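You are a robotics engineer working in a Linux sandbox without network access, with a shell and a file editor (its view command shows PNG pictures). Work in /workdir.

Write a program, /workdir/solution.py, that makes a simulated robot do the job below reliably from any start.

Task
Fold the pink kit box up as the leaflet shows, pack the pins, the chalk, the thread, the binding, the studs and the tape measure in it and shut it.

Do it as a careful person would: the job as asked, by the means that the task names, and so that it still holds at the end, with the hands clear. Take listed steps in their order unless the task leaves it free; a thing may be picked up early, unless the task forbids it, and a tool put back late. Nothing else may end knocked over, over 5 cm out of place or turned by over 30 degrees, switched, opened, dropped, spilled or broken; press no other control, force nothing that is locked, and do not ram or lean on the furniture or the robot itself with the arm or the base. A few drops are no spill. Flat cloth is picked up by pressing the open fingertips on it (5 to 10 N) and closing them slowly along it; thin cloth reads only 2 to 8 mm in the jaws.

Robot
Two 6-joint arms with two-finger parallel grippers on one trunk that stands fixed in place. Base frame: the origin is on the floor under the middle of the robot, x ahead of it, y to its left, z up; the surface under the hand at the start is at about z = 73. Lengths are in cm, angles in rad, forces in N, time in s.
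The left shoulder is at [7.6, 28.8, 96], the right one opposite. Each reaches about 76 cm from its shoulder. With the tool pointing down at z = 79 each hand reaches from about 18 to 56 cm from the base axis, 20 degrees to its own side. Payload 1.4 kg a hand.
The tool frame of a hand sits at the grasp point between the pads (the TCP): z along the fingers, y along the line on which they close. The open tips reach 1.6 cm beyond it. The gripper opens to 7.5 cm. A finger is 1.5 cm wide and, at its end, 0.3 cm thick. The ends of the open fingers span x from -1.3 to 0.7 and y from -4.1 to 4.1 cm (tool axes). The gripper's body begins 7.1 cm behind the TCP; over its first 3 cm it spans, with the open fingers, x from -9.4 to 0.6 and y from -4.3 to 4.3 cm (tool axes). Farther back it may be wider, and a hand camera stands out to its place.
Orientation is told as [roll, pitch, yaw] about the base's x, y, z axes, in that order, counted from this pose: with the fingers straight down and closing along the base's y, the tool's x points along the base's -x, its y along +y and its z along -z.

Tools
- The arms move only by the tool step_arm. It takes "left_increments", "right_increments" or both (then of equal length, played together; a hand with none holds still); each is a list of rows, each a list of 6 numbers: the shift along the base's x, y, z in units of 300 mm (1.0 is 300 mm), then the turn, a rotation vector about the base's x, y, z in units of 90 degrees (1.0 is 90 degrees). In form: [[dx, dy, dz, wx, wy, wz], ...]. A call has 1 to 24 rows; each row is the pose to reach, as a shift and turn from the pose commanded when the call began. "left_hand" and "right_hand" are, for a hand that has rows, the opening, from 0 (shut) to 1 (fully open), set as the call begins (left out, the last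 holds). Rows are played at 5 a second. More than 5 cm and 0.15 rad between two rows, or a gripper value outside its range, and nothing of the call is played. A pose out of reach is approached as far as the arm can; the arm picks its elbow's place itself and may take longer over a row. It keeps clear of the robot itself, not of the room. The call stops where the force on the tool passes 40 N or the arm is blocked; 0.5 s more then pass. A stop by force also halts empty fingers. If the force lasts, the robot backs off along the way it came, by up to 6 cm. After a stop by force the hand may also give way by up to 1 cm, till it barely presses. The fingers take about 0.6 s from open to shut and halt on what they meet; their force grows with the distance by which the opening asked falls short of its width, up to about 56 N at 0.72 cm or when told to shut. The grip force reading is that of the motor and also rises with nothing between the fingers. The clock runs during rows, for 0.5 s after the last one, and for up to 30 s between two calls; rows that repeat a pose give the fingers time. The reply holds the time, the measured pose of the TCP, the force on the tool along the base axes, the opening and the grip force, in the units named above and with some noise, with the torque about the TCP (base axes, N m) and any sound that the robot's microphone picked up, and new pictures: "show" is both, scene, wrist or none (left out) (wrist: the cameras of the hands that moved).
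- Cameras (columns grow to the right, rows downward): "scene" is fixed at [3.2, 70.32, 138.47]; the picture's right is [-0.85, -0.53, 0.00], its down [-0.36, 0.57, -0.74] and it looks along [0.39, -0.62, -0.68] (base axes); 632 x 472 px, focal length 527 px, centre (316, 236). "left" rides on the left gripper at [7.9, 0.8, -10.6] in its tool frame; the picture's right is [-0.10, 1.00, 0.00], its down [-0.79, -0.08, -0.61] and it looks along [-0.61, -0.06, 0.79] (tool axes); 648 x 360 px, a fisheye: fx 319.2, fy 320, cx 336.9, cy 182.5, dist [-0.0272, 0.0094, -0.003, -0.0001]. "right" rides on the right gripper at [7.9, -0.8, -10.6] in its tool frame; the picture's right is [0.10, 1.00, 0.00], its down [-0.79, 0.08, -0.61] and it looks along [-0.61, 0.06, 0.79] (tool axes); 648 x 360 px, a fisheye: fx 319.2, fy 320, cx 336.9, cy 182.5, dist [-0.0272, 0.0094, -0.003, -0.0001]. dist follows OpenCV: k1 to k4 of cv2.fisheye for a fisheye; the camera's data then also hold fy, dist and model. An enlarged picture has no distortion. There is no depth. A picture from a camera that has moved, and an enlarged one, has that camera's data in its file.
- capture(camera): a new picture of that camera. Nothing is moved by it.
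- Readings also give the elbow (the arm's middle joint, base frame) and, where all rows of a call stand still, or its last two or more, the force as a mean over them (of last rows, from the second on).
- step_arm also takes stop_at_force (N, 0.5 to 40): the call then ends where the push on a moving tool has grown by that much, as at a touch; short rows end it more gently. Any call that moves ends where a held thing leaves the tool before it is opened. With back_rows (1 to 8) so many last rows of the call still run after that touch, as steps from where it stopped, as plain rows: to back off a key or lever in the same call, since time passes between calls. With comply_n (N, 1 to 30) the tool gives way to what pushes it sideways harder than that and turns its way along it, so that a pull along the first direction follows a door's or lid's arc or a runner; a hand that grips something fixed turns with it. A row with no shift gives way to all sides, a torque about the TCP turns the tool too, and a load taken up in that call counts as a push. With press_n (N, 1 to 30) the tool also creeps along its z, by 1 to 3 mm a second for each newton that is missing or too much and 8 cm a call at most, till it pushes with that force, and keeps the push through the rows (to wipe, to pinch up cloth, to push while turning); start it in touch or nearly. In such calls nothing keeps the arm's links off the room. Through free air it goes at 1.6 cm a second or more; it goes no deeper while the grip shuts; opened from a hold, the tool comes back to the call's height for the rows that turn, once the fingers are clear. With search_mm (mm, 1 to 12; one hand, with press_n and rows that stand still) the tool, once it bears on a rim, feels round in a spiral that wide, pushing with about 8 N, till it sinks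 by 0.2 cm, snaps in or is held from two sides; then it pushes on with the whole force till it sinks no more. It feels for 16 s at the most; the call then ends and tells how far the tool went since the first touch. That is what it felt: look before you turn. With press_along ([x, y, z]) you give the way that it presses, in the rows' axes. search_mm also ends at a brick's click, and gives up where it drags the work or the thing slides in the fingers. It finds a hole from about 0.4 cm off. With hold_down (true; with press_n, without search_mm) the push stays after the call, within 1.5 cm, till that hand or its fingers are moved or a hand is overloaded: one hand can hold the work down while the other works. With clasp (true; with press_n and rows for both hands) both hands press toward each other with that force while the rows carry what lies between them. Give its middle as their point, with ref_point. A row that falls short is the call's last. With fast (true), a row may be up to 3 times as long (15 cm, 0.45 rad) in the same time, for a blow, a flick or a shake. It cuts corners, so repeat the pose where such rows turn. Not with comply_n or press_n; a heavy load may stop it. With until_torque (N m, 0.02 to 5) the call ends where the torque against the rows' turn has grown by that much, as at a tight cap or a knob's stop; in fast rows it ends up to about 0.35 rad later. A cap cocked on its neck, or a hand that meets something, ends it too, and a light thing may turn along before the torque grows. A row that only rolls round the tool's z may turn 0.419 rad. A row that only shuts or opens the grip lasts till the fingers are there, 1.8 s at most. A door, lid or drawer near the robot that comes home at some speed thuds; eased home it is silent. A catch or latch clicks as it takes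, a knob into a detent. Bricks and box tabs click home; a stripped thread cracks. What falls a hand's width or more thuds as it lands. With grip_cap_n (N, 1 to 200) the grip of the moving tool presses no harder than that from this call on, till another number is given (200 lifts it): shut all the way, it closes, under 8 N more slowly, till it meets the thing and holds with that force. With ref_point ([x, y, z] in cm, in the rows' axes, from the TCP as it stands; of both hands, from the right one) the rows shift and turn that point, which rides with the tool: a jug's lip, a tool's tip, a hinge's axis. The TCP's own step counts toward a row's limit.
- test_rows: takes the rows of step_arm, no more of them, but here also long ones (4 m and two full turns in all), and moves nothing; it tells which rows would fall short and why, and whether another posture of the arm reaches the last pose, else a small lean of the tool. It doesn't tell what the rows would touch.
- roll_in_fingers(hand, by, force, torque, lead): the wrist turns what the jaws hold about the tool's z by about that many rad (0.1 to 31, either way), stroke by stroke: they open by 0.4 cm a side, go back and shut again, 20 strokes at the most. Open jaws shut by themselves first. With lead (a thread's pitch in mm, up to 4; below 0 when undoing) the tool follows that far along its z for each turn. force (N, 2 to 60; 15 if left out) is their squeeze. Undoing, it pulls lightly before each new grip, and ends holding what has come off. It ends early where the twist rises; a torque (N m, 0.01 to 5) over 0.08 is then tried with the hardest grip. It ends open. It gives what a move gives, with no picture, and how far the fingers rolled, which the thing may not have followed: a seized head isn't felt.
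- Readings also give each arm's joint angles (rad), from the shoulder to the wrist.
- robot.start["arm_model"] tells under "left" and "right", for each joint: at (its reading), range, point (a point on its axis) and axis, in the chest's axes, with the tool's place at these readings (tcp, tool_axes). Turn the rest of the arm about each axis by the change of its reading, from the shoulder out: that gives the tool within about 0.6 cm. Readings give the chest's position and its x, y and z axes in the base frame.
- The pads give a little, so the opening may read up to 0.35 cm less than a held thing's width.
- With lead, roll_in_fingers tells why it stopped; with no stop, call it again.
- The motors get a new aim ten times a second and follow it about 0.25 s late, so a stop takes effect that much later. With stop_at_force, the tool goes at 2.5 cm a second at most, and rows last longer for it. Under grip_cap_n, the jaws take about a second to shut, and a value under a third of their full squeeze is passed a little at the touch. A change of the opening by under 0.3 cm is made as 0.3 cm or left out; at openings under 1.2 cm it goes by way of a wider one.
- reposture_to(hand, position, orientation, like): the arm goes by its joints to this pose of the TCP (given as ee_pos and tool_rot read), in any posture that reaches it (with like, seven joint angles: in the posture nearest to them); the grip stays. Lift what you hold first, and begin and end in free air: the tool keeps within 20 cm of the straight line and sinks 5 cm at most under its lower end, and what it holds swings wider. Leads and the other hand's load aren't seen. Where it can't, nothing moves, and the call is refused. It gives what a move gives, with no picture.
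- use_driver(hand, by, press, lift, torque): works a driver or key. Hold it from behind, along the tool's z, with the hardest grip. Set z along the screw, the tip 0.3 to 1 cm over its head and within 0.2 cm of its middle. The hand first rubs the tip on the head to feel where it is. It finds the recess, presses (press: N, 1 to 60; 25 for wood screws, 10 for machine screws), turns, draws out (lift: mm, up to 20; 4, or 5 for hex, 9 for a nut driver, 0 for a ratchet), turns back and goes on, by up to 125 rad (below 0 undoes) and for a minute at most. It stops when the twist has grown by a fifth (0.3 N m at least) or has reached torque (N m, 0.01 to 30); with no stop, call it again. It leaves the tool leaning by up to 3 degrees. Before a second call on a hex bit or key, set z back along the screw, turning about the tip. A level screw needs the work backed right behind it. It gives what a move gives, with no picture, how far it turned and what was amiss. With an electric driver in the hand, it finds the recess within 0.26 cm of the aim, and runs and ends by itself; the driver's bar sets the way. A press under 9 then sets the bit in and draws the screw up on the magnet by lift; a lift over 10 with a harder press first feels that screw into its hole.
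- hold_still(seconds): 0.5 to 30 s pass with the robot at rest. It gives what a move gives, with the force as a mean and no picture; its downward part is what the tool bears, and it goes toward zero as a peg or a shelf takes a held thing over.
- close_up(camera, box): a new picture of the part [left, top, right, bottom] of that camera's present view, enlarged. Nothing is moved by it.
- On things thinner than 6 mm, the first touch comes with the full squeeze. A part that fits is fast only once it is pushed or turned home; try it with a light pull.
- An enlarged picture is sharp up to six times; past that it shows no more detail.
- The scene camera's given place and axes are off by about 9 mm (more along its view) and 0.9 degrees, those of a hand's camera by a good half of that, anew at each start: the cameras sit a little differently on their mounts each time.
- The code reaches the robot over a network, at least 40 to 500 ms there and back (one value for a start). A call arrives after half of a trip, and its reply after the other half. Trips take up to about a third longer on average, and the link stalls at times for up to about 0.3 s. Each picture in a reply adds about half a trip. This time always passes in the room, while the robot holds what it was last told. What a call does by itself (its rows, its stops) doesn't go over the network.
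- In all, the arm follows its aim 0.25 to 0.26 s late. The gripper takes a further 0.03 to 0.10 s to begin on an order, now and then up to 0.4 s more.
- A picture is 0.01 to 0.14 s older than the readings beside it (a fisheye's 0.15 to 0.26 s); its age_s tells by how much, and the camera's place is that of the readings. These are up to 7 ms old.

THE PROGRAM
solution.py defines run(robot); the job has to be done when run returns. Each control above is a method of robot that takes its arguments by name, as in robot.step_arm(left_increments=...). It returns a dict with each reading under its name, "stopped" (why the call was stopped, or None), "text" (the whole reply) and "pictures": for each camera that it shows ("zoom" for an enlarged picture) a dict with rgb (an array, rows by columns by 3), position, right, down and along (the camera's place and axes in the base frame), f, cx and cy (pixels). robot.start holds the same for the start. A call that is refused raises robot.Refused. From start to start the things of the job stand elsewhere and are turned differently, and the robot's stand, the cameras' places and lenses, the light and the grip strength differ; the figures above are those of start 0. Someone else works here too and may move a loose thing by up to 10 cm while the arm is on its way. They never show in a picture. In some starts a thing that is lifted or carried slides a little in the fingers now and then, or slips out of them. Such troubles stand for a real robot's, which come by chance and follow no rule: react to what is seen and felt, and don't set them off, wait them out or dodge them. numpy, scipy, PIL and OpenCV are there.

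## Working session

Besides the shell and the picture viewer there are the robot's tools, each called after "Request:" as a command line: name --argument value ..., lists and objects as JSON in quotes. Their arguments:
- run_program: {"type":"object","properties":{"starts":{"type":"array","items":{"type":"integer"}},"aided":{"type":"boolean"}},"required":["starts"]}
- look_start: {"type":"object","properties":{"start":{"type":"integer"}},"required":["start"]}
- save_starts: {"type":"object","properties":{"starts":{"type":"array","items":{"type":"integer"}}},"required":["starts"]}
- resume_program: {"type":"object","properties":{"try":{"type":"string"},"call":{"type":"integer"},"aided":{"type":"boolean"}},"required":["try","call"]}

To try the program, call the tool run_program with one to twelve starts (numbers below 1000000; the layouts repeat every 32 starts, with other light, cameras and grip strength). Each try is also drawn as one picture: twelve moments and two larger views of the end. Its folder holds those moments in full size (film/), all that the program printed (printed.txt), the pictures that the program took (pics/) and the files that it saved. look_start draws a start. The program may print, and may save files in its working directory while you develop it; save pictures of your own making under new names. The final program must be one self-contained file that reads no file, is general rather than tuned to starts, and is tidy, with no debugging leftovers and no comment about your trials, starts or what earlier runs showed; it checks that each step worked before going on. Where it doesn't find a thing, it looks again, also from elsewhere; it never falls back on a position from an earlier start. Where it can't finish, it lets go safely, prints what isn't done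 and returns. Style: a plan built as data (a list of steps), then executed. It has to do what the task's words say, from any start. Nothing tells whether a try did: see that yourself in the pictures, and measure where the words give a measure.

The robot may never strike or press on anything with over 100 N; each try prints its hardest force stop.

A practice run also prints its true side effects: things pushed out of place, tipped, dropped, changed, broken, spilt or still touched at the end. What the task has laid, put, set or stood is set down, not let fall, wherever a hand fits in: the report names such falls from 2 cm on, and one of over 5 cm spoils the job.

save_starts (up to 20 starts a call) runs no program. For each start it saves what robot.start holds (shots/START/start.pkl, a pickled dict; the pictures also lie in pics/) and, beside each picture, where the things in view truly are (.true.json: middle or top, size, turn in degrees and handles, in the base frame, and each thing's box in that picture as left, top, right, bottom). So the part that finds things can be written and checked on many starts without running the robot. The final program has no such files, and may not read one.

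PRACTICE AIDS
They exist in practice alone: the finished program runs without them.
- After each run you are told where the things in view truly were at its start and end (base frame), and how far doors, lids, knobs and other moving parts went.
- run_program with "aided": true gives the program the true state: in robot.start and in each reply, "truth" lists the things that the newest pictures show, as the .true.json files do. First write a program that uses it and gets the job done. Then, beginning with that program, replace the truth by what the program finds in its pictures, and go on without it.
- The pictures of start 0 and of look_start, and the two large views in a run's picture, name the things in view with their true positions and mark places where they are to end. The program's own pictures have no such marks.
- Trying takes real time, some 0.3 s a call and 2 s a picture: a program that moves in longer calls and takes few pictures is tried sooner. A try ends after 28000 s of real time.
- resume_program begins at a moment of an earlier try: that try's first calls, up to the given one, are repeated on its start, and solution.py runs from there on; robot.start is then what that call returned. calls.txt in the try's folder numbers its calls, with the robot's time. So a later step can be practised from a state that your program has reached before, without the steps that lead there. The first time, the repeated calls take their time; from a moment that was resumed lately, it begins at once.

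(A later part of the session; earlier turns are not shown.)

```bash
cd /workdir; cat src/g_site.py
```

```text
# ---------------------------------------------------------------- hands on the card

@dataclass(frozen=True)
class Section:
    """An upright plane across a crease, in the box's frame: u runs outward from the origin, v up from the table.

    The jaws close within this plane, the camera is on one side of it, and the tool may be pitched out of it.
    """
    origin: tuple
    outward: tuple
    facing: int = 1
    pitch: float = 0

    @classmethod
    def across(cls, crease, facing, pitch=0, along=0.0):
        """At a crease of the flat blank, shifted along it toward the camera's side."""
        panel = BLANK[crease]
        return cls(tuple(panel.hinge + along * facing * np.array(panel.outward)[::-1] * (-1, 1)), panel.outward, facing, pitch)

    def vector(self, uv):
        return np.array((*self.outward, 0.0)) * uv[0] + UP * uv[1]

    def tip(self, uv, tilt, off=0.0, force=(0, 0), bearing=None):
        """The wrist tilted outward, and at uv the point between the fingertips, or that off cm farther out.

        The force acts there too, unless bearing says how far out it does.
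        """
        axes = axes_of(self.vector(-polar(90 - tilt)), self.facing * np.cross(UP, self.vector((1, 0)))) @ rot(Y, self.pitch)
        place = (*self.origin, 0) + self.vector(uv - off * polar(-tilt)) - TIP * axes[:, 2]
        outer = axes[:, 1] @ self.vector(polar(-tilt))
        return Aim(pose(place, axes), self.vector(force), np.array([0, outer * (off if bearing is None else bearing), TIP]))

    def grip(self, angle, radius, press=0):
        """Holding by its faces a flap that stands at this angle, and pressing its crease onto the table."""
        aim = self.tip((0, CARD / 2) + radius * polar(angle), 90 - angle, force=(0, -press))
        return replace(aim, point=((*self.origin, 0) - aim.pose[:3, 3]) @ aim.pose[:3, :3])


def stacked(aims):
    return np.array([aim.pose for aim in aims])


@dataclass(frozen=True)
class Grasp:
    """The left hand taking a flap of this length, at rest at this angle, by its faces."""
    section: Section
    length: float
    rest: float

    @property
    def tilt(self):
        return float(np.clip(66 - self.rest, 0, 40))

    @property
    def overlap(self):
        lowest = 0.45 + 0.75 * abs(np.sin(np.radians(self.section.pitch)))
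        return min(2.2, (self.length * polar(self.rest)[1] - lowest) / polar(self.tilt)[0])

    @property
    def radius(self):
        return self.length - self.overlap - 0.3 * min(1, abs(90 - self.tilt - self.rest) / 28)

    def scoop(self, out, width=3.3):
        """The outer finger reaching under the flap's edge, so far out from it."""
        tip = self.length * polar(self.rest) - self.overlap * polar(90 - self.tilt) + (0.15 + out, 0)
        return self.section.tip(tip, self.tilt, width / 2)

    def at(self, angle, press=0):
        return self.section.grip(angle, self.radius, press)

    def above(self):
        return self.scoop(1.1).backed(6)

    def aims(self):
        return [self.above(), self.scoop(1.1), self.at(90 - self.tilt, 4)]

    def take(self, rig):
        """From above, close the jaws on the flap."""
        rig.follow('left', [self.scoop(1.1).backed(3)], pace=1.5, width=3.3, free=True)
        rig.follow('left', [self.scoop(1.1), self.scoop(0.1)], pace=0.7)
        rig.follow('left', [self.scoop(0.1, 1.5)], width=1.5, cap=40)
        rig.follow('left', [self.at(90 - self.tilt)], pace=0.6, width=0, rest=4)
        if not 0.05 < rig.width('left') < 0.7:
            raise Trouble('the flap is not between the jaws')

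    def swing(self, rig, start, end):
        rig.follow('left', [self.at(angle, 5) for angle in np.linspace(start, end, int(abs(end - start) / 6) + 2)])

    def let_go(self, rig, angle, rest):
        """Open as far as the flap springs back from this angle, and draw off it."""
        rig.follow('left', [self.at(angle)], pace=0.8)
        rig.grip('left', max(3, 2 * self.length * abs(polar(angle - rest)[1]) + 1.2), rest=3)
        rig.follow('left', [self.at(angle).backed(6)], pace=2, rest=2)


PITCHES = 0, 10, -10, 20, -20, 30, -30


# ---------------------------------------------------------------- where to work

EASY, FIT = 2.0, 0.7
LIFTED = 17


@dataclass(frozen=True)
class Way:
    """A way to do a step: its choice, the aims in the box's frame that the hands must reach, and its drawback.

    With points to hold, the right hand presses the box down at one of them, in a stance found for the purpose.
    """
    choice: object
    left: list = ()
    right: list = ()
    drawback: float = 0
    hold: list = ()
    stance: Aim = None


class Site(Rig):
    """The rig, with the means to judge where the box should lie and to bring it there."""

    def __init__(self, robot):
        super().__init__(robot)
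        self.refused = []

    def ease(self, hand, aim):
        """How comfortably an arm takes up each of a stack of aims; below 0 it cannot."""
        offsets = self.belief.x[SLOT[hand][:6]]
        ease = 10 * joint_room(joints(hand, aim.pose) - offsets)
        near = ease > 0
        aim = replace(aim, pose=aim.pose[near], force=np.broadcast_to(aim.force, (len(near), 3))[near])
        limits = [ease[near], trunk_gap(hand, aim.pose) - 0.8, self.room.gap(balls(hand, aim.pose), BALLS[:, 3]) + 1]
        if aim.force.any():
            q = aim.command(hand) - offsets
            limits += [10 * joint_room(q) + 0.7, trunk_gap(hand, chain(hand, q)[0]) + 0.2]
        ease[near] = np.min(limits, 0)
        return ease

    def rate(self, way, frames, bar=0):
        """The least ease along a way, for the box lying at each of the frames; exact only where above the bar."""
        rating = np.full(len(frames), EASY)
        if len(way.hold):
            rating = np.minimum(rating, (68 - norm((carried(frames, way.hold) - SHOULDER['right'])[..., :2]).min(-1)) / 4)
        for hand in HANDS:
            for aim in getattr(way, hand)[::-1]:
                alive = rating > bar
                if alive.any():
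                    rating[alive] = np.minimum(rating[alive], self.ease(hand, aim.within(frames[alive])))
        return rating

    def rate_best(self, ways, frames):
        """For each of the frames, the rating of the best of these ways, less its drawback; 0 if none will do."""
        best = np.zeros(len(frames))
        for way in ways:
            best = np.maximum(best, (1 - way.drawback) * self.rate(way, frames, best / (1 - way.drawback)))
        return best

    def find_stance(self, way, angles, frame):
        """How well the right hand can hold the box down clear of the card and the left arm, and the aim for it."""
        which, swing, tilt, roll = np.array(list(product(range(len(way.hold)), range(-60, 61, 20), range(10, 60, 9),
                                                         range(-120, 121, 30)))).T
        tips = carried(frame, way.hold)[which]
        ahead = tips - SHOULDER['right']
        ahead = np.c_[polar(np.degrees(np.arctan2(ahead[:, 1], ahead[:, 0])) + swing), 0 * swing]
        axes = axes_of(ahead * polar(tilt)[:, 1:] - UP * polar(tilt)[:, :1], -ahead) @ rot(UP, roll[:, None])
        aim = Aim(pose(tips - TIP * axes[..., 2], axes), -14 * UP)
        rating = np.minimum(self.ease('right', aim), self.ease('right', aim.shifted(8 * UP)))
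        for refused in self.refused:
            rating[norm(balls('right', aim.pose) - balls('right', refused)).max(-1) < 5] = 0
        alive = np.flatnonzero(rating > 0)
        poses = np.linalg.inv(frame) @ aim.pose
        rating[alive] = np.minimum(rating[alive], 1.3 * (body_gap(poses[alive], angles, 0) - 0.5))
        for left in way.left:
            alive = np.flatnonzero(rating > 0)
            pressing = chain('right', replace(aim, pose=aim.pose[alive]).command('right'))[0]
            gaps = arms_gap('right', np.array([aim.pose[alive], pressing]), frame @ left.pose).min(0)
            rating[alive] = np.minimum(rating[alive], (gaps - 1.5) / 2)
        best = np.argmax(np.minimum(rating, 1.3) - tilt / 200 - 0.03 * which)
        return rating[best], Aim(poses[best])

    def choose(self, ways, frame):
        """The best of these ways for the box lying there, and its rating."""
        rated = [((1 - way.drawback) * self.rate(way, frame[None])[0], way) for way in ways]
        best = 0, None
        for rating, way in sorted(rated, key=lambda pair: -pair[0])[:3]:
            if rating > best[0] and len(way.hold):
                ease, stance = self.find_stance(way, self.belief.angles, frame)
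                rating, way = min(rating, ease), replace(way, stance=stance)
            if rating > best[0]:
                best = rating, way
        return best

    def leeway(self, frames):
        """For the box at each of the frames: its gap to the surroundings, or its want of support."""
        rim = rim_points(fold(self.belief.angles))
        hull = cv2.convexHull(rim[:, :2].astype(np.float32))[:, 0]
        points = carried(frames, np.r_[rim[::20], np.c_[hull, 0 * hull[:, 0]]])
        gap = np.minimum(lookup(np.minimum(self.room.to_board, self.room.to_tall), points), norm(points[..., :2]) - 14).min(-1)
        floor = carried(frames, [(0, 0, 0), *[(*corner, 0) for corner in BLANK['floor'].outline]])
        support = lookup(self.room.to_edge, floor) - (7, -3, -3, -3, -3)
        return np.minimum(gap, support.min(-1))

    def approach(self, hand, aim, width, way):
        """Fly to an aim over the box and look from there; follow the box if it has moved."""
        for _ in range(3):
            self.make_room(hand, aim)
            self.fly(hand, aim.within(self.frame).pose, width, floor=3)
            shift = self.look(hand)
            if shift > 1 and self.rate(way, self.frame[None])[0] <= 0:
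                raise Trouble('the box has moved out of reach')
            if shift < 2:
                return
        raise Trouble('the box does not lie still')

    def hold_down(self, way, force):
        """Press the box onto the table with the right hand's shut fingers."""
        self.park('left')
        self.approach('right', way.stance.shifted(8 * UP), 0, way)
        self.follow('right', [way.stance.shifted(1.4 * UP)], pace=2, free=True)
        self.follow('right', [way.stance, replace(way.stance, force=-force * UP)], pace=0.5)

    def rehearse(self, way):
        """Ask the robot whether the left arm can go this way beside the right one."""
        aims = [replace(aim, pose=self.belief.read_tool('left', aim.pose)) for aim in (aim.within(self.frame) for aim in way.left)]
        commands = np.array([chain('left', aim.command('left'))[0] for aim in aims])
        if 'other arm' in self.call('test_rows', left_increments=as_rows(self.arms['left'].command, commands))['text']:
            self.refused.append(self.tool('right'))
            raise Trouble('the arms would meet')

    def lift_holder(self, way):
        self.follow('right', [way.stance, way.stance.shifted(8 * UP)], pace=2)

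    def make_room(self, hand, aim):
        """Park the other arm, unless it is at work."""
        if not self.arms[OTHER[hand]].aim.force.any():
            self.park(OTHER[hand])

    def handles(self):
        """The ways to move the box: by a side that stands up, or else by the fingertips pressed on its floor."""
        angles, ways = self.belief.angles, []
        for side, facing, pitch in product(('left side', 'right side'), (1, -1), PITCHES):
            grasp = Grasp(Section.across(side, facing, pitch, 1), WALL, angles[side])
            if grasp.rest > LIFTED and body_gap(grasp.at(90).pose, angles, CARD, [side]) > 0.6:
                ways.append(Way((side, grasp), [grasp.at(90).backed(6), grasp.at(90)], drawback=abs(pitch) / 100))
        if max(angles['left side'], angles['right side']) < 45:
            for y, turn in product((-5, 5), range(0, 360, 90)):
                drag = Section((0, y), tuple(polar(turn))).tip((0, CARD), 0, force=(0, -9))
                ways.append(Way(None, [drag.shifted(7 * UP), drag], drawback=0.5))
        return ways

    def routes(self, handles):
        """A grid of free spots, and the cheapest route to each: nodes count the spots unheld, then held by each handle."""
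        here = self.belief.spot
        offsets = np.stack(np.meshgrid(np.arange(-40, 41, 2), np.arange(-60, 61, 2), np.arange(-180, 180, 6), indexing='ij'), -1)
        spots, away = here + offsets, norm(offsets * (1, 1, 0.4))
        inside = (away == 0) | (spots[..., 0] > 18) & (norm(spots[..., :2] - SHOULDER['left'][:2]) < 66)
        leeway = np.full(inside.shape, -np.inf)
        leeway[inside] = self.leeway(lying(spots[inside]))
        free = leeway > np.minimum(1.0, leeway[away == 0] - 0.8 + 0.15 * away)
        index = np.where(free, np.cumsum(free).reshape(free.shape) - 1, -1)
        spots, leeway, frames, count, start = spots[free], leeway[free], lying(spots[free]), free.sum(), index[away == 0][0]

        moves = [m for m in product((-1, 0, 1), repeat=3) if m > (0, 0, 0)]
        padded = np.pad(np.pad(index, ((1, 1), (1, 1), (0, 0)), constant_values=-1), ((0, 0), (0, 0), (1, 1)), 'wrap')
        pairs = [np.c_[np.arange(count), np.roll(padded, np.negative(m), (0, 1, 2))[1:-1, 1:-1, 1:-1][free],
                       np.full(count, round(10 * norm(np.array(m) * (2, 2, 1.5))))] for m in moves]
        a, b, length = np.concatenate([pair[pair[:, 1] >= 0] for pair in pairs]).T
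        links = []
        for layer, way in enumerate(handles, 1):
            ease = self.rate(way, frames)
            strain = 1 + 2 * way.drawback + 2 * np.maximum(0, 2.5 - leeway) + np.maximum(0, 1.5 - ease)
            ok = (ease[a] > 0.4) & (ease[b] > 0.4) & (bool(way.choice) | (spots[a, 2] == spots[b, 2]))
            stops = np.flatnonzero(ease > 0.4)
            takes = stops[self.rate(Way(None, way.choice[1].aims() if way.choice else []), frames[stops]) > 0.25]
            held, effort = layer * count, length[ok] / 40 * (strain[a[ok]] + strain[b[ok]])
            links += [(a[ok] + held, b[ok] + held, effort), (b[ok] + held, a[ok] + held, effort),
                      (takes, takes + held, np.full(len(takes), 60.0)), (stops + held, stops, np.ones(len(stops)))]
        a, b, effort = map(np.concatenate, zip(*links))
        graph = sparse.coo_matrix((effort, (a, b)), ((len(handles) + 1) * count,) * 2).tocsr()
        cost, came = dijkstra(graph, indices=start, return_predecessors=True)
        return spots, cost[:count] + 8 * np.maximum(0, 3 - leeway), came

    def best_spot(self, spots, cost, steps):
        """Which spot suits the first of these steps, and as many of the next as may be, for the least effort."""
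        frames, angles = lying(spots), self.belief.angles
        ways, alive = steps[0].ways(self, angles), np.flatnonzero(np.isfinite(cost))
        worth = np.full(len(spots), -np.inf)
        worth[alive] = -cost[alive]
        for k, step in enumerate(steps[:6]):
            rating = self.rate_best(step.ways(self, angles), frames[alive])
            worth[alive] += np.interp(rating, (0, FIT, EASY), (0, 70, 90)) if k else np.interp(rating, (0, FIT, EASY), (-600, 0, 90))
            worth[alive[rating <= 0]] -= 0 if k else np.inf
            alive, angles = alive[rating > 0.5 * FIT], {**angles, **step.outcome}
        best = -np.inf, None
        for _ in range(25):
            spot = worth.argmax()
            if worth[spot] <= best[0]:
                break
            shortfall = self.rate_best(ways, frames[[spot]])[0] - self.choose(ways, frames[spot])[0]
            if shortfall < self.rate_best(ways, frames[[spot]])[0] and worth[spot] - 150 * shortfall > best[0]:
                best = worth[spot] - 150 * shortfall, spot
            worth[norm(np.c_[spots[:, :2] - spots[spot, :2], wrap(spots[:, 2] - spots[spot, 2]) / 3]) < 5] = -np.inf
        if best[1] is None:
            raise Trouble('there is no place at which both hands can do it')
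        return best[1]

    def first_leg(self, steps):
        """The handle and the spots for the first part of the way to a better place, or nothing if there is none."""
        handles = self.handles()
        spots, cost, came = self.routes(handles)
        nodes = [self.best_spot(spots, cost, steps)]
        while came[nodes[-1]] >= 0:
            nodes.append(came[nodes[-1]])
        layers, places = np.divmod(nodes[-2::-1], len(spots))
        if len(layers):
            path = spots[places[:layers.argmin()]]
            path[:, 2] = np.unwrap(path[:, 2], period=360)
            path[1:-1] = (path[:-2] + path[1:-1] + path[2:]) / 3
            return handles[layers[0] - 1], path

    def slide(self, handle, path):
        """Slide the box over the table through these spots."""
        self.park('right')
        planned = self.belief.spot.copy()
        side, grasp = handle.choice or (None, None)
        self.approach('left', grasp.above() if grasp else handle.left[0], 3.3 if grasp else 6, handle)
        shift = self.belief.spot - planned
        if norm(shift * (1, 1, 0.3)) > 2:
            return
        frames = lying(path + np.linspace(1, 0, len(path))[:, None] * shift)
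        if grasp:
            grasp = replace(grasp, rest=self.belief.angles[side])
            grasp.take(self)
            grasp.swing(self, 90 - grasp.tilt, 90)
            self.move('left', [grasp.at(90, 0.5).within(T) for T in frames], pace=2)
            self.belief.expect_spot(path[-1])
            self.belief.expect({side: max(grasp.rest, 50)}, 4)
            grasp.let_go(self, 90, self.belief.angles[side])
        else:
            above, drag = handle.left
            self.follow('left', [drag.shifted(1.2 * UP), drag.shifted(0), drag], pace=0.5)
            self.move('left', [drag.within(T) for T in frames], pace=1)
            self.belief.expect_spot(path[-1], 2)
            self.follow('left', [drag.shifted(0), above], pace=1.5)
        self.look('left', 'scene')

    def prepare(self, steps):
        """Bring the box to where the first of these steps can be done, and return the way to do it."""
        for _ in range(7):
            rating, way = self.choose(steps[0].ways(self, self.belief.angles), self.frame)
            leg = rating < FIT and self.first_leg(steps)
            if not leg:
                break
            self.slide(*leg)
        if way is None:
            raise Trouble('the box does not lie where it can be worked on')
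        return way
```

```bash
cd /workdir; cat src/h_steps.py src/i_pack.py
```

```text
# ---------------------------------------------------------------- folding the tray

def sections(crease, pitches):
    """The sections at which a flap may be worked, each with its drawback."""
    for pitch, share, facing in product(pitches, (0, 0.34, -0.34), (1, -1)):
        if share >= 0 or not pitch:
            yield Section.across(crease, facing, pitch, share * BLANK[crease].breadth), abs(pitch) / 100 + abs(share) / 6


def flat_points(*places):
    return [(x, y, CARD) for x, y in places]


@dataclass(frozen=True)
class Prise:
    """Lift a flap off the table: one fingertip presses inside its crease, the other pushes its edge, and the hand rolls."""
    crease: str
    inside: float
    roll: float = 42
    tries = 5
    PRESS = 20

    def __str__(self):
        return f'lifting the {self.crease}'

    @property
    def outcome(self):
        return {self.crease: 22}

    def done(self, rig):
        return rise(rig.belief.angles, self.crease) >= LIFTED

    def span(self, angle, roll=0):
        """The opening that reaches from the inner fingertip to the edge of the flap."""
        return self.inside * polar(roll)[0] + polar(angle - roll) @ (BLANK[self.crease].length, CARD / 2)

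    def rolled(self, section, rest, roll, press):
        angle = roll + np.degrees(np.arcsin(polar(rest)[1] + self.inside * polar(roll)[1] / BLANK[self.crease].length))
        return section.tip((-self.inside, CARD), -roll, -self.span(angle, roll) / 2, (-0.15 * press, -press))

    def ways(self, rig, angles):
        ways = []
        for section, drawback in sections(self.crease, (0,)):
            aims = [self.rolled(section, 0, roll, self.PRESS) for roll in (0, self.roll)]
            if body_gap(stacked(aims), angles, 6.4).min() > 0.3:
                ways.append(Way(section, [aims[0].backed(7), *aims], drawback=drawback))
        return ways

    def perform(self, rig, way):
        section, rest = way.choice, max(0, rise(rig.belief.angles, self.crease))
        span = self.span(rest)
        width = min(JAWS, span + 1.3)
        landing = span - self.inside + 0.8 - width

        def level(u, v, width, press=0, pull=0):
            return section.tip((u, v), 2.5, -width / 2, (-pull, -press), -0.1 * width * (pull > 0))

        rig.approach('left', level(landing, 7, width), width, way)
        rig.follow('left', [level(landing, 1.4, width)], pace=2, free=True)
        rig.follow('left', [level(landing, CARD, width), level(landing, CARD, width, 8)], pace=0.5)
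        rig.follow('left', [level(-self.inside, CARD, span, 8)], width=span - 0.05, cap=20, rest=2)
        rig.follow('left', [level(-self.inside, CARD, span, self.PRESS, 3)], pace=0.8, rest=0)
        rig.grip('left', span - 2.5, cap=8)
        rig.follow('left', [self.rolled(section, rest, roll, self.PRESS) for roll in np.linspace(0, self.roll, 8)])
        rig.follow('left', [section.tip((-self.inside, CARD), -self.roll, -3.4, (0, -12))], width=6.8)
        rig.follow('left', [section.tip((-self.inside, CARD), -self.roll, -3.4),
                            section.tip((-self.inside - 1.5, 2), -self.roll, -3.4), section.tip((1, 6), 0)], pace=2, rest=2)
        own = rig.belief.angles[self.crease]
        rig.belief.expect({self.crease: own + 12}, 8)
        rig.look('left', doubts=[{self.crease: own}, {self.crease: own + 26}])


@dataclass(frozen=True)
class Fold:
    """Take a lifted flap by its faces, and hold it overbent so that it springs back to the wanted angle."""
    crease: str
    to: float
    enough: float
    tries = 3
    KEPT = 0.58

    def __str__(self):
        return f'folding the {self.crease}'

    @property
    def outcome(self):
        return {self.crease: self.KEPT * self.to}

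    def done(self, rig):
        return rig.belief.angles[self.crease] >= self.enough

    def ways(self, rig, angles):
        ways = []
        for section, drawback in sections(self.crease, PITCHES):
            grasp = Grasp(section, BLANK[self.crease].length, angles[self.crease])
            turning = [grasp.at(angle, 5) for angle in (90, (90 + self.to) / 2, self.to)]
            low = body_gap(stacked(turning), angles, CARD, BLANK).min()
            skip = [name for name in PANELS if rides_on(name, self.crease)] + [BLANK[self.crease].parent]
            if low > -0.1 and body_gap(stacked(grasp.aims() + turning), angles, CARD, skip).min() > 0.1:
                ways.append(Way(grasp, grasp.aims() + turning, drawback=drawback))
        return ways

    def perform(self, rig, way):
        rig.approach('left', way.choice.above(), 3.3, way)
        grasp = replace(way.choice, rest=rig.belief.angles[self.crease])
        rest = self.outcome[self.crease]
        grasp.take(rig)
        grasp.swing(rig, 90 - grasp.tilt, self.to)
        rig.wait(22)
        grasp.swing(rig, self.to, rest + 3)
        grasp.let_go(rig, rest + 3, rest)
        rig.belief.expect(self.outcome)
        rig.belief.loosen(0.4, 1.5, 0)
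        rig.look('left', 'scene', doubts=[{self.crease: grasp.rest}])


@dataclass(frozen=True)
class Ear:
    """Take an ear from above and swing it in about its upright crease, while the other hand holds the box down."""
    crease: str
    hold: tuple
    press: float
    tries = 3
    ENOUGH = 78

    def __str__(self):
        return f'turning in the {self.crease}'

    @property
    def outcome(self):
        return {self.crease: 88}

    def done(self, rig):
        return rig.belief.angles[self.crease] >= self.ENOUGH

    def at(self, angles, angle, facing):
        """With the camera toward the ear's free end (facing 1), the fingers' slope needs more room from the crease."""
        panel = BLANK[self.crease]
        up, out = X * np.sign(panel.hinge[0]), np.array((*panel.outward, 0))
        radius = panel.length - (1.3 if facing > 0 else 1.6)
        place = up * (HALF_LENGTH + 2.44 + TIP) + out * (abs(panel.hinge[1]) + radius)
        return Aim(pose(place, axes_of(-up, facing * out))).within(fold({**angles, self.crease: angle})[PANELS.index(self.crease)])

    def ways(self, rig, angles):
        ways = []
        for facing, to, drawback in ((-1, 155, 0), (1, 148, 0.3)):
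            aims = [self.at(angles, angle, facing) for angle in np.linspace(angles[self.crease], to, 4)]
            ways.append(Way((facing, to), [aims[0].backed(5), *aims, aims[2].backed(6)], drawback=drawback, hold=flat_points(*self.hold)))
        return ways

    def perform(self, rig, way):
        facing, to = way.choice
        rig.hold_down(way, self.press)
        rig.approach('left', way.left[0], 3, way)
        rig.rehearse(way)
        angles, rest = rig.belief.angles, 0.58 * to

        def swing(start, end):
            rig.follow('left', [self.at(angles, angle, facing) for angle in np.linspace(start, end, int(abs(end - start) / 6) + 2)])

        start = self.at(angles, angles[self.crease], facing)
        rig.follow('left', [start.backed(3)], pace=1.5, free=True)
        rig.follow('left', [start], pace=1)
        rig.grip('left', 0, cap=25, rest=5)
        if not 0.05 < rig.width('left') < 0.7:
            raise Trouble('the ear is not between the jaws')
        swing(angles[self.crease], to)
        rig.wait(15)
        swing(to, rest)
        rig.grip('left', 2.3)
        rig.follow('left', [self.at(angles, rest, facing).backed(6)], pace=2, rest=2)
        rig.lift_holder(way)
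        rig.belief.expect({self.crease: rest}, 8)
        rig.look('left', 'right', doubts=[{self.crease: angles[self.crease]}, {self.crease: rest - 25}])


FLOOR_POINTS = flat_points((0, 2), (4, 2), (-4, 2), (0, 4.5), (4, 4.5), (-4, 4.5))


@dataclass(frozen=True)
class RaiseFront:
    """Take the lifted inner wall and draw the front wall upright by it."""
    tries = 3
    outcome = {'front wall': 51, 'inner wall': 18}

    def __str__(self):
        return 'raising the front wall'

    def done(self, rig):
        return rig.belief.angles['front wall'] >= 42

    @staticmethod
    def at(grasp, wall, end, force):
        """The front wall and the gripped inner wall at these angles to the table."""
        tip = (-WALL - TOP, CARD / 2) + WALL * polar(wall) + TOP * polar((wall + end) / 2) + grasp.radius * polar(end)
        return grasp.section.tip(tip, 90 - end, force=force * polar(wall + 90))

    def ways(self, rig, angles):
        ways = []
        for section, drawback in sections('inner wall', PITCHES[:5]):
            grasp = Grasp(section, INNER, rise(angles, 'inner wall'))
            aims = grasp.aims() + [self.at(grasp, 45, 75, 5), self.at(grasp, 90, 100, 5)]
            if body_gap(stacked(aims), angles, CARD, ['inner wall']).min() > 0.4:
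                ways.append(Way(grasp, aims, drawback=drawback, hold=FLOOR_POINTS))
        return ways

    def perform(self, rig, way):
        rig.hold_down(way, 18)
        rig.approach('left', way.choice.above(), 3.3, way)
        rig.rehearse(way)
        grasp = replace(way.choice, rest=rise(rig.belief.angles, 'inner wall'))
        grasp.take(rig)
        rising = zip(np.linspace(0, 90, 12), np.linspace(90 - grasp.tilt, 100, 12), [0, 3] + [5] * 10)
        rig.follow('left', [self.at(grasp, *stage) for stage in rising])
        rig.wait(10)
        rig.follow('left', [self.at(grasp, *stage) for stage in np.linspace((90, 100, 5), (52, 72, 0), 6)])
        rig.grip('left', 3)
        rig.follow('left', [self.at(grasp, 52, 72, 0).backed(6)], pace=2, rest=2)
        rig.lift_holder(way)
        before = {crease: rig.belief.angles[crease] for crease in self.outcome}
        rig.belief.expect(self.outcome, 8)
        rig.look('left', 'right', doubts=[before])


@dataclass(frozen=True)
class RollOver:
    """Push the front wall up, roll the inner wall over it between the jaws, and press with the palm till its tabs click."""
    tries = 3
    outcome = {'front wall': 90, 'wall top': 80, 'inner wall': 100, 'left side': 89, 'right side': 89}
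    # The inner fingertip's u and v, the opening, and the force along u and v.
    STROKE = ((4.5, 7.4, 3.9, 0, 0), (2, 8, 3.9, -2, 0), (0, 8, 3.9, -3, 0), (-1.2, 7.6, 3.9, -4, -2),
              (-2.1, 6.5, 3.9, -2, -5), (-2.3, 5, 3.9, 0, -6))
    SQUEEZE = (-2.3, 3.8, 3.4, 0, -6), (-1.9, 3, 2.7, 0, -6), (-1.3, 2.2, 1.9, 0, -6), (-0.8, 2, 1, 0, -3)
    PRESSES = (20, 8), (28, 5), (31, 5), (31, 3), (34, 5)

    def __str__(self):
        return 'locking the inner wall'

    def done(self, rig):
        angles = rig.belief.angles
        return angles['front wall'] > 80 and rise(angles, 'inner wall') > 255

    @staticmethod
    def stroke(section, u, v, width, *force):
        return section.tip((u, v), 0, -width / 2, force)

    @staticmethod
    def palm(section, v, pitch, press=0):
        aim = replace(section, pitch=pitch).tip((-TOP / 2, v), 0, force=(0, -press))
        return replace(aim, point=np.array([-9.4, 0, -6.6]))

    def ways(self, rig, angles):
        return [Way(section, [self.stroke(section, 7.5, 13, 3.9, 0, 0), self.stroke(section, 7.5, 7.2, 3.9, 0, 0),
                              self.stroke(section, *self.SQUEEZE[-1]), self.palm(section, 1.5, 24, 28)], hold=FLOOR_POINTS)
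                for section in (Section.across('front wall', facing, 0, 5) for facing in (1, -1))]

    def perform(self, rig, way):
        section, clicks = way.choice, rig.clicks
        rig.hold_down(way, 18)
        rig.approach('left', way.left[0], 3.9, way)
        rig.rehearse(way)
        rig.follow('left', [way.left[1]], pace=2, free=True)
        rig.follow('left', [self.stroke(section, *stage) for stage in self.STROKE], pace=0.9)
        for stage in self.SQUEEZE:
            rig.follow('left', [self.stroke(section, *stage)], pace=0.4, width=stage[2], cap=200, rest=2)
        rig.grip('left', 0, rest=5)
        rig.follow('left', [self.palm(section, 2.8, 0)], width=0, cap=12, rest=3)
        rig.follow('left', [self.palm(section, 2.8, 24)])
        for press, cap in self.PRESSES:
            if rig.clicks < clicks + 2:
                rig.follow('left', [self.palm(section, 1.5, 24, press)], pace=0.5, width=0, cap=cap, rest=12)
        rig.follow('left', [self.palm(section, 2.5, 24)], pace=2)
        rig.grip('left', 3)
        rig.follow('left', [self.palm(section, 9, 24), self.palm(section, 10, 0)], pace=2, rest=2)
        rig.lift_holder(way)
        sprung = [{'front wall': 55, 'wall top': 30, 'inner wall': inner} for inner in (30, 60, 90)]
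        rig.belief.expect(self.outcome, 4)
        rig.look('left', 'right', 'scene', doubts=[] if rig.clicks >= clicks + 2 else sprung)


# ---------------------------------------------------------------- packing

def jaws_around(spot, foot, pitch, turn=0, cant=0):
    """The jaws across the narrow side of a thing: pitched about the line they close on, and canted across it."""
    level = axes_of(-UP, np.array([*polar(spot[2] + turn), 0]))
    axes = level @ rot(X, cant) @ rot(Y, pitch)
    tip = np.array([*spot[:2], foot + 0.6 + 0.006 * abs(pitch) + 0.025 * abs(cant)]) + 0.7 * level[:, 0]
    return Aim(pose(tip - TIP * axes[:, 2], axes))


@dataclass(frozen=True)
class Pack:
    """Pick a thing up and set it down at its place in the box."""
    name: str
    tries = 6
    outcome = {}
    CARRY = 6.2

    def __str__(self):
        return f'packing the {self.name}'

    def done(self, rig):
        return self.name in rig.packed

    def pick(self, rig, hold):
        spot, foot = rig.things[self.name]
        return jaws_around(spot, TABLE + foot, *hold)

    def pick_ease(self, rig, hand, aim):
        """How well a hand reaches an aim at the thing, clear of the table, the box and the other things."""
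        poses = stacked([aim, aim.shifted(self.CARRY * UP)])
        ease = min(10 * joint_room(joints(hand, poses) - rig.belief.x[SLOT[hand][:6]]).min(), trunk_gap(hand, poses).min() - 0.8)
        if ease <= 0:
            return ease
        skin = gripper_skin(6.6)
        lowest = (carried(aim.pose, skin[:, :3])[:, 2] - skin[:, 3]).min() - TABLE - rig.things[self.name][1] - 1.9
        tall = (lookup(rig.room.to_tall, balls(hand, aim.pose)) - BALLS[:, 3]).min() + 1
        return min(ease, 3 * lowest, tall)

    def ways(self, rig, angles):
        thing, ways = THINGS[self.name], []
        for hand, pitch in product(HANDS[::-1], (0, 10, -12, -24, -34)):
            holds = product([pitch], range(0, 360, 30 if thing.round else 180), (0, 7, -7, 13, -13))
            ease, hold = max((min(self.pick_ease(rig, hand, self.pick(rig, hold)), 1.5) - abs(hold[2]) / 15, hold) for hold in holds)
            for yaw in (90, -90):
                put = jaws_around((*thing.slot, yaw), CARD + 0.1, pitch)
                if ease > 0.1 and body_gap(put.pose, angles, thing.size[1] + 0.9) > 0.3:
                    drawback = min(0.6, abs(pitch) / 100 + 0.3 * (1.5 - ease))
                    ways.append(Way((hand, hold), **{hand: [put.shifted(self.CARRY * UP), put]}, drawback=drawback))
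        return ways

    def perform(self, rig, way):
        (hand, hold), thing = way.choice, THINGS[self.name]
        above, put = getattr(way, hand)
        rig.park(OTHER[hand])
        for _ in range(3):
            rig.fly(hand, self.pick(rig, hold).shifted(self.CARRY * UP).pose, min(JAWS, thing.size[1] + 2.6), floor=3)
            shift = rig.locate(self.name, hand)
            if self.pick_ease(rig, hand, self.pick(rig, hold)) <= 0:
                raise Trouble(f'the {self.name} lay elsewhere')
            if shift < 2:
                break
        pick = self.pick(rig, hold)
        rig.move(hand, [pick.shifted(2.5 * UP)], pace=2, free=True)
        rig.move(hand, [pick], pace=1)
        rig.grip(hand, 0, cap=22, rest=6)
        if abs(rig.width(hand) + 0.15 - thing.size[1]) > 0.8:
            rig.grip(hand, min(JAWS, max(rig.width(hand), thing.size[1]) + 2))
            raise Trouble(f'the jaws did not close on the {self.name}')
        rig.carry(hand, self.name, [pick.shifted(self.CARRY * UP)], above, put)
        rig.look(hand)
        rig.locate(self.name, hand)
        if rig.in_box(self.name):
            rig.packed.add(self.name)
```

```bash
cd /workdir; cat src/j_lid.py src/k_plan.py
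```

```text
# ---------------------------------------------------------------- shutting the lid

def lid_point(total, along=LID):
    """A point on the lid, as (y, z) of the box, when lid and back wall share this angle as they do of themselves."""
    return (HALF_WIDTH, CARD / 2) + WALL * polar(np.interp(total, (0, 60, 105), (0, 48, 90))) + along * polar(total)


def lid_angles(total):
    wall = float(np.interp(total, (0, 60, 105), (0, 48, 90)))
    return {'back wall': wall, 'lid': total - wall}


def behind(facing, x=0):
    return Section((x, 0), (0, 1), facing)


def before(facing, x=0):
    return Section((x, 0), (0, -1), facing)


@dataclass(frozen=True)
class CreaseLid:
    """Lift the lid by its flap, then push it upright from behind, while the other hand presses on what is packed."""
    tries = 3
    outcome = {'back wall': 50, 'lid': 15}

    def __str__(self):
        return 'raising the back wall'

    def done(self, rig):
        return rise(rig.belief.angles, 'lid') >= 55

    @staticmethod
    def lifting(section, grasp, total):
        flap = total + grasp.rest + 4
        return section.tip(lid_point(total) + grasp.radius * polar(flap), 90 - flap)

    @staticmethod
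    def pushing(section, total, back=0.0):
        """The flank of the shut fingers against the lid's edge, their tips well behind the lid."""
        tilt = np.interp(total, (16, 40, 100, 180), (15, 25, 35, 10))
        flank, depth = max(total, 109 - tilt), np.interp(total, (16, 25, 85, 120), (4.5, 5.7, 3.4, 4))
        return section.tip(lid_point(total) - depth * polar(flank) + (0.4 + back) * polar(flank - 90), tilt)

    def ways(self, rig, angles):
        ways = []
        for facing in (1, -1):
            section, grasp = behind(facing), Grasp(Section.across('lid flap', facing), FLAP, angles['lid flap'])
            aims = [self.pushing(section, 20, 1.5), self.pushing(section, 120), self.lifting(section, grasp, 66)]
            press = before(-facing, THINGS['studs'].slot[0]).tip((-THINGS['studs'].slot[1], 2.1), 28, force=(0, -10))
            ways.append(Way((section, grasp), grasp.aims() + aims, [press.shifted(7 * UP), press], stance=press.shifted(0)))
        return ways

    def perform(self, rig, way):
        section, grasp = way.choice
        rig.hold_down(way, 10)
        if rise(rig.belief.angles, 'lid') < 16:
            self.lift(rig, way)
        total = rise(rig.belief.angles, 'lid')
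        if total < 16:
            raise Trouble('the lid has not come up')
        start = self.pushing(section, total, 1.5)
        rig.fly('left', start.shifted(9 * UP + 2 * Y).within(rig.frame).pose, 0)
        rig.follow('left', [start.shifted(3 * UP + Y), start], pace=2, free=True)
        rig.follow('left', [self.pushing(section, angle) for angle in np.linspace(total, 120, 24)], pace=1)
        rig.wait(12)
        rig.follow('left', [self.pushing(section, angle) for angle in np.linspace(120, 62, 10)] + [self.pushing(section, 62, 3)], pace=2)
        rig.lift_holder(way)
        rig.belief.expect(self.outcome, 8)
        rig.look('right', 'scene', doubts=[lid_angles(total)])

    def lift(self, rig, way):
        section, grasp = way.choice
        rig.approach('left', grasp.above(), 3.3, way)
        grasp = replace(grasp, rest=rig.belief.angles['lid flap'])
        grasp.take(rig)
        rig.follow('left', [self.lifting(section, grasp, total) for total in np.linspace(0, 66, 12)])
        rig.wait(15)
        rig.follow('left', [self.lifting(section, grasp, total) for total in np.linspace(66, 30, 6)])
        rig.grip('left', 3)
        rig.follow('left', [self.lifting(section, grasp, 30).backed(6)], pace=2, rest=2)
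        rig.belief.expect(lid_angles(28))
        rig.look('left', 'scene', doubts=[lid_angles(0)])


@dataclass(frozen=True)
class Shut:
    """The left hand brings the lid over; the right straddles its front edge, bends the flap in and presses it home."""
    tries = 4
    outcome = {}
    # The lid's and the flap's angle, and how far down the flap the outer fingertip is.
    TUCK = (66, 50, 3.5), (66, 64, 3.2), (66, 78, 2.7), (66, 92, 2.3), (67, 105, 2.1), (73, 104, 2.1), (79, 103, 2.1)

    def __str__(self):
        return 'shutting the lid'

    def done(self, rig):
        return rise(rig.belief.angles, 'lid') > 172

    @staticmethod
    def keeping(section, total, force=0):
        """The open jaws with one tip on the lid and the other behind the back wall."""
        tip = lid_point(total, 6.3) + 0.4 * polar(total - 90)
        tilt = min(52, np.degrees(np.arccos(min(1, (8.55 - tip[0]) / JAWS)))) if total > 120 else 52
        return section.tip(tip, tilt, -JAWS / 2, force * polar(total + 90))

    @staticmethod
    def on_lid(lid, back=2.5):
        return (-8.3, 4.95) + (LID - back) * polar(90 - lid) + CARD / 2 * polar(180 - lid)

    def pressing(self, section, lid, tilt, width, force=0):
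        return section.tip(self.on_lid(lid), tilt, -width / 2, force * polar(-lid))

    def straddling(self, section, lid, flap, radius):
        """One fingertip on the lid and the other on the flap: the aim and the opening."""
        tip = self.on_lid(lid, 0) - CARD / 2 * polar(180 - lid) + radius * polar(90 - lid - flap) + CARD / 2 * polar(180 - lid - flap)
        across = tip - self.on_lid(lid)
        force = max(0, flap - 57) * 0.1 / radius * polar(-lid - flap)
        return section.tip(tip, -np.degrees(np.arctan2(across[1], across[0])), norm(across) / 2, force), norm(across)

    def ways(self, rig, angles):
        ways = []
        for facing in (1, -1):
            back, front = behind(facing), before(-facing, facing)
            left = [self.keeping(back, 58).shifted(3 * Y), self.keeping(back, 110, 4), self.keeping(back, 153, 4)]
            right = [front.tip((10.3, 9), 50), front.tip((8.5, 3.9), 50), self.pressing(front, 54, 15, JAWS).shifted(3 * UP),
                     self.straddling(front, *self.TUCK[4])[0], self.pressing(front, 91, 0, 5, 7)]
            ways.append(Way((back, front), left, right))
        return ways

    def perform(self, rig, way):
        back, front = way.choice
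        rig.approach('right', way.right[0], 0, way)
        rig.follow('right', [front.tip((10.3, 3.9), 50)], pace=2, free=True)
        rig.follow('right', [front.tip((8.5, 3.9), 50)], pace=0.7)
        total = min(rise(rig.belief.angles, 'lid') - 6, 90)
        rig.fly('left', self.keeping(back, total).shifted(3 * Y).within(rig.frame).pose, JAWS)
        rig.follow('left', [self.keeping(back, total)], pace=1, free=True)
        rig.follow('left', [self.keeping(back, angle, np.interp(angle, (65, 100), (0, 4))) for angle in np.linspace(total, 153, 24)])
        rig.follow('right', [front.tip((12.3, 5), 50), front.tip((16.3, 14), 30)], pace=2, width=JAWS)
        above = self.pressing(front, 54, 15, JAWS)
        rig.follow('right', [above.shifted(3 * UP - 6 * Y), above.shifted(3 * UP)], free=True)
        rig.belief.expect({'back wall': 90, 'lid': 55})
        rig.look('right', 'scene')
        rig.follow('right', [above] + [self.pressing(front, *stage) for stage in np.linspace((54, 15, JAWS, 0), (66, 10, JAWS, 2), 4)], pace=1.5)
        for stage in self.TUCK:
            aim, width = self.straddling(front, *stage)
            rig.follow('right', [aim], pace=0.5, width=width, cap=200)
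        rig.follow('right', [self.pressing(front, 79, 5, width, 1)], pace=0.5)
        rig.follow('right', [self.pressing(front, lid, 0, width + 2, force) for lid, force in ((80, 3), (84, 3), (88, 3), (91, 3), (91, 7))],
                   pace=0.6, width=width + 2, rest=3)
        rig.wait(8)
        rig.follow('left', [self.keeping(back, 153).shifted(Y + 2 * UP), self.keeping(back, 153).shifted(4 * Y + 8 * UP)], pace=1.5)
        rig.follow('right', [self.pressing(front, 91, 0, width + 2), self.pressing(front, 91, 0, width + 2).shifted(9 * UP)], pace=1.5)
        rig.wait(5)
        rig.belief.expect({'back wall': 89, 'lid': 92, 'lid flap': 86}, 4)
        rig.look('right', 'scene', doubts=[{'back wall': 55, 'lid': 48, 'lid flap': 60}, {'back wall': 85, 'lid': 65, 'lid flap': 60}])


# ---------------------------------------------------------------- the job

class Bench(Site):
    """The site, with what is known of the things to pack."""

    def __init__(self, robot):
        super().__init__(robot)
        self.things, self.packed, self.sights = {}, set(), []

    def foot_at(self, place):
        """The height above the table of what lies under a place."""
        if card_gap(self.belief.frames(), np.array([*place[:2], TABLE + CARD / 2])) < 0.1:
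            return CARD
        return BOARD if self.room is None or lookup(self.room.to_board, place[None])[0] < 0 else 0

    def in_box(self, name):
        local = carried(np.linalg.inv(self.frame), [(*self.things[name][0][:2], TABLE)])[0]
        return abs(local[0]) < 8.6 and -5.2 < local[1] < 6

    def spot_thing(self, name, views, miss):
        """Note where these views show a thing, if any does; its yaw stays as near as it can to what it was."""
        fits = sorted((fit for view in views for fit in find_thing(view, THINGS[name], self.foot_at)), key=lambda fit: fit[0])
        if not fits or fits[0][0] > miss:
            return False
        _, spot, foot = fits[0]
        yaw = self.things[name][0][2] if name in self.things else 0
        self.things[name] = np.array([*spot[:2], yaw if THINGS[name].round else yaw + wrap(2 * (spot[2] - yaw)) / 2]), foot
        return True

    def view(self, camera):
        return self.belief.true_view(*self.picture(camera)[:2])

    def locate(self, name, hand):
        """Measure with a hand's camera where a thing lies, and return how far that is from where it was thought to be."""
        old = self.things[name][0]
        if not self.spot_thing(name, [self.view(hand)], 0.3):
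            self.hunt(name)
            raise Trouble(f'the {name} lay elsewhere')
        return norm((self.things[name][0] - old) * (1, 1, 0.08))

    def hunt(self, name):
        """Look for a thing from above where it last was, then all over the table."""
        targets = [self.things[name][0][:2]] if name in self.things else []
        for target in targets + [(x, y) for y in (-20, 0, 20, -35, 35) for x in (52, 32)]:
            hand = 'right' if target[1] < 5 else 'left'
            self.park(OTHER[hand])
            for T in self.viewpoints(hand, np.array(target), 1, (15,)):
                self.fly(hand, T, JAWS, floor=5)
                if self.spot_thing(name, [self.view(hand), self.view('scene')], 0.3):
                    return
        raise Trouble(f'the {name} cannot be found')

    def carry(self, hand, name, lifted, above, put):
        """Carry the gripped thing up, over to an aim above the box and down, and let go of it there."""
        width = self.width(hand)
        self.move(hand, lifted, pace=2)
        if self.width(hand) > width - 1:
            self.fly(hand, above.within(self.frame).pose, floor=3)
        if self.width(hand) > width - 1:
            self.look(hand)
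            self.follow(hand, [put.shifted(2.2 * UP)], pace=1.5, free=True)
            self.follow(hand, [put], pace=0.6)
        if self.width(hand) < width - 1:
            self.hunt(name)
            raise Trouble(f'the {name} slipped out')
        self.grip(hand, width + 1)
        self.follow(hand, [above], pace=2, rest=2)
        self.things[name] = np.array([*carried(self.frame, [(*THINGS[name].slot, 0)])[0, :2], self.belief.spot[2] + 90]), CARD

    def viewpoints(self, hand, target, count, heights):
        """Poses, as unlike each other as may be, from which a hand's camera looks at a place on the table."""
        height, lean, azimuth, roll = np.array(list(product(heights, (0, 18, 36), range(0, 360, 45), range(0, 360, 30)))).T
        ahead = np.c_[polar(azimuth), 0 * azimuth]
        axes = axes_of(ahead * polar(lean)[:, 1:] - UP * polar(lean)[:, :1], -ahead) @ rot(UP, roll[:, None])
        eye, sight = axes @ (7.9, 0, -10.6), axes @ (-0.61, 0, 0.79)
        places = (*target, TABLE) - eye + sight * ((height + eye[:, 2]) / np.minimum(sight[:, 2], -0.1))[:, None]
        poses = pose(places, axes)[sight[:, 2] < -0.5]
        poses = poses[(joint_room(joints(hand, poses)) > 0.15) & (self.clearances(hand, poses).min(0) > 2.5)]
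        chosen, q = [], joints(hand, poses)
        novelty = -poses[:, 2, :3] @ (-0.61, 0, 0.79)
        for _ in range(min(count, len(poses))):
            chosen.append(novelty.argmax())
            novelty = norm(q[:, None] - q[chosen]).min(1)
        return poses[sorted(chosen, key=lambda k: q[k, 5])]

    def chart(self, *cameras):
        """Look at the box, and add the pictures to the map of the table and the things on it."""
        shots = [self.picture(camera) for camera in cameras]
        if self.room is None and self.search(shots) < 0.5:
            raise Trouble('the box is not to be seen')
        if self.room is not None:
            self.see(shots)
        self.sights += [(self.belief.true_view(view, tool), hidden) for view, tool, hidden in shots]
        for name in THINGS:
            self.spot_thing(name, [view for view, _ in self.sights[-len(shots):]], 0.2 if name in self.things else 0.5)
        self.room = Room(self.sights, self.belief.frames(), np.array([spot[:2] for spot, _ in self.things.values()]))

    def survey(self):
        """Find everything, and learn the errors of the arms and cameras by viewing the flat blank from several sides."""
        for hand in HANDS:
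            self.belief.see_fingers(*self.picture(hand)[:2])
        self.chart('scene', *HANDS)
        for hand in HANDS:
            self.park(hand)
        self.chart('scene')
        for hand, y, count in (('right', 7, 4), ('left', -6, 3), ('left', 14, 3)):
            self.park(OTHER[hand])
            target = min(carried(self.frame, [(x, y + dy, 0) for x in (-6, 6) for dy in (-8, 8)])[:, :2],
                         key=lambda place: norm(place - SHOULDER[hand][:2]))
            for T in self.viewpoints(hand, target, count, (9, 13)):
                self.fly(hand, T, floor=4)
                self.chart(hand)
        for name in THINGS:
            if name not in self.things:
                self.hunt(name)

    def retreat(self):
        """Let go of the card and take both hands up and away."""
        for hand in HANDS:
            here = Aim(self.tool(hand))
            self.arms[hand].restart(self.reply)
            self.move(hand, [here], width=max(3, self.width(hand) + 1), rest=2)
            if self.clearances(hand, here.pose).min() < 2:
                self.move(hand, [here.backed(4), here.backed(4).shifted(4 * UP)], pace=1.5)
        for hand in HANDS:
            self.park(hand)


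def make_plan(first, second):
    """The leaflet's steps, then the packing, then the lid; first and second name the two sides."""
    on_lid = tuple(product((0, 6, -6), (13, 20, 4)))
    at_the_ends = (0, -3), (0, 26), (7, 30), (-7, 30), (7, 22), (-7, 22), (5, -3), (-5, -3)
    plan = []
    for side in (first, second):
        plan += [Prise(f'{side} side', 1.2), Fold(f'{side} side', 146, 76)]
    plan += [Ear(f'{side} front ear', on_lid, 16) for side in (first, second)]
    plan += [Prise('inner wall', 0.4, 37), RaiseFront(), RollOver()]
    plan += [Ear(f'{side} back ear', at_the_ends, 10) for side in (first, second)]
    for side in (first, second):
        plan += [Prise(f'{side} wing', 1.0), Fold(f'{side} wing', 156, 87)]
    plan += [Prise('lid flap', 1.0), Fold('lid flap', 102, 52)]
    plan += [Pack(name) for name in THINGS]
    return plan + [CreaseLid(), Shut()]


def best_plan(rig):
    """The plan that begins with the side that is easier to get at as the blank lies."""
    def start_ease(plan):
        prise, fold_up = plan[:2]
        angles = rig.belief.angles
        return sum(weight * rig.rate_best(ways, rig.frame[None])[0] for weight, ways in (
            (2, prise.ways(rig, angles)), (1, fold_up.ways(rig, {**angles, **prise.outcome}))))

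    return max(make_plan('left', 'right'), make_plan('right', 'left'), key=start_ease)


def execute(rig, plan, at=0):
    """Do each step until it is seen to be done, going back to the one before if that has come undone."""
    tries = dict.fromkeys(plan, 0)
    while at < len(plan):
        step = plan[at]
        if step.done(rig):
            at += 1
        elif at and not plan[at - 1].done(rig):
            at -= 1
        elif tries[step] == step.tries:
            return plan[at:]
        else:
            tries[step] += 1
            try:
                step.perform(rig, rig.prepare([later for later in plan[at:] if not later.done(rig)]))
            except Trouble as trouble:
                print(f'While {step}: {trouble}')
                recover(rig)
    return []


def recover(rig):
    for _ in range(3):
        try:
            rig.retreat()
            rig.belief.loosen(0.7, 2, 4)
            rig.look('scene', *HANDS)
            return
        except Trouble as trouble:
            print(f'While drawing back: {trouble}')


def run(robot):
    rig = Bench(robot)
    try:
        rig.survey()
        left = execute(rig, best_plan(rig))
    except Trouble as trouble:
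        left = [f'everything ({trouble})']
    recover(rig)
    print('Not done: ' + ', '.join(map(str, left)) if left else 'The box is folded, packed and shut.')
```

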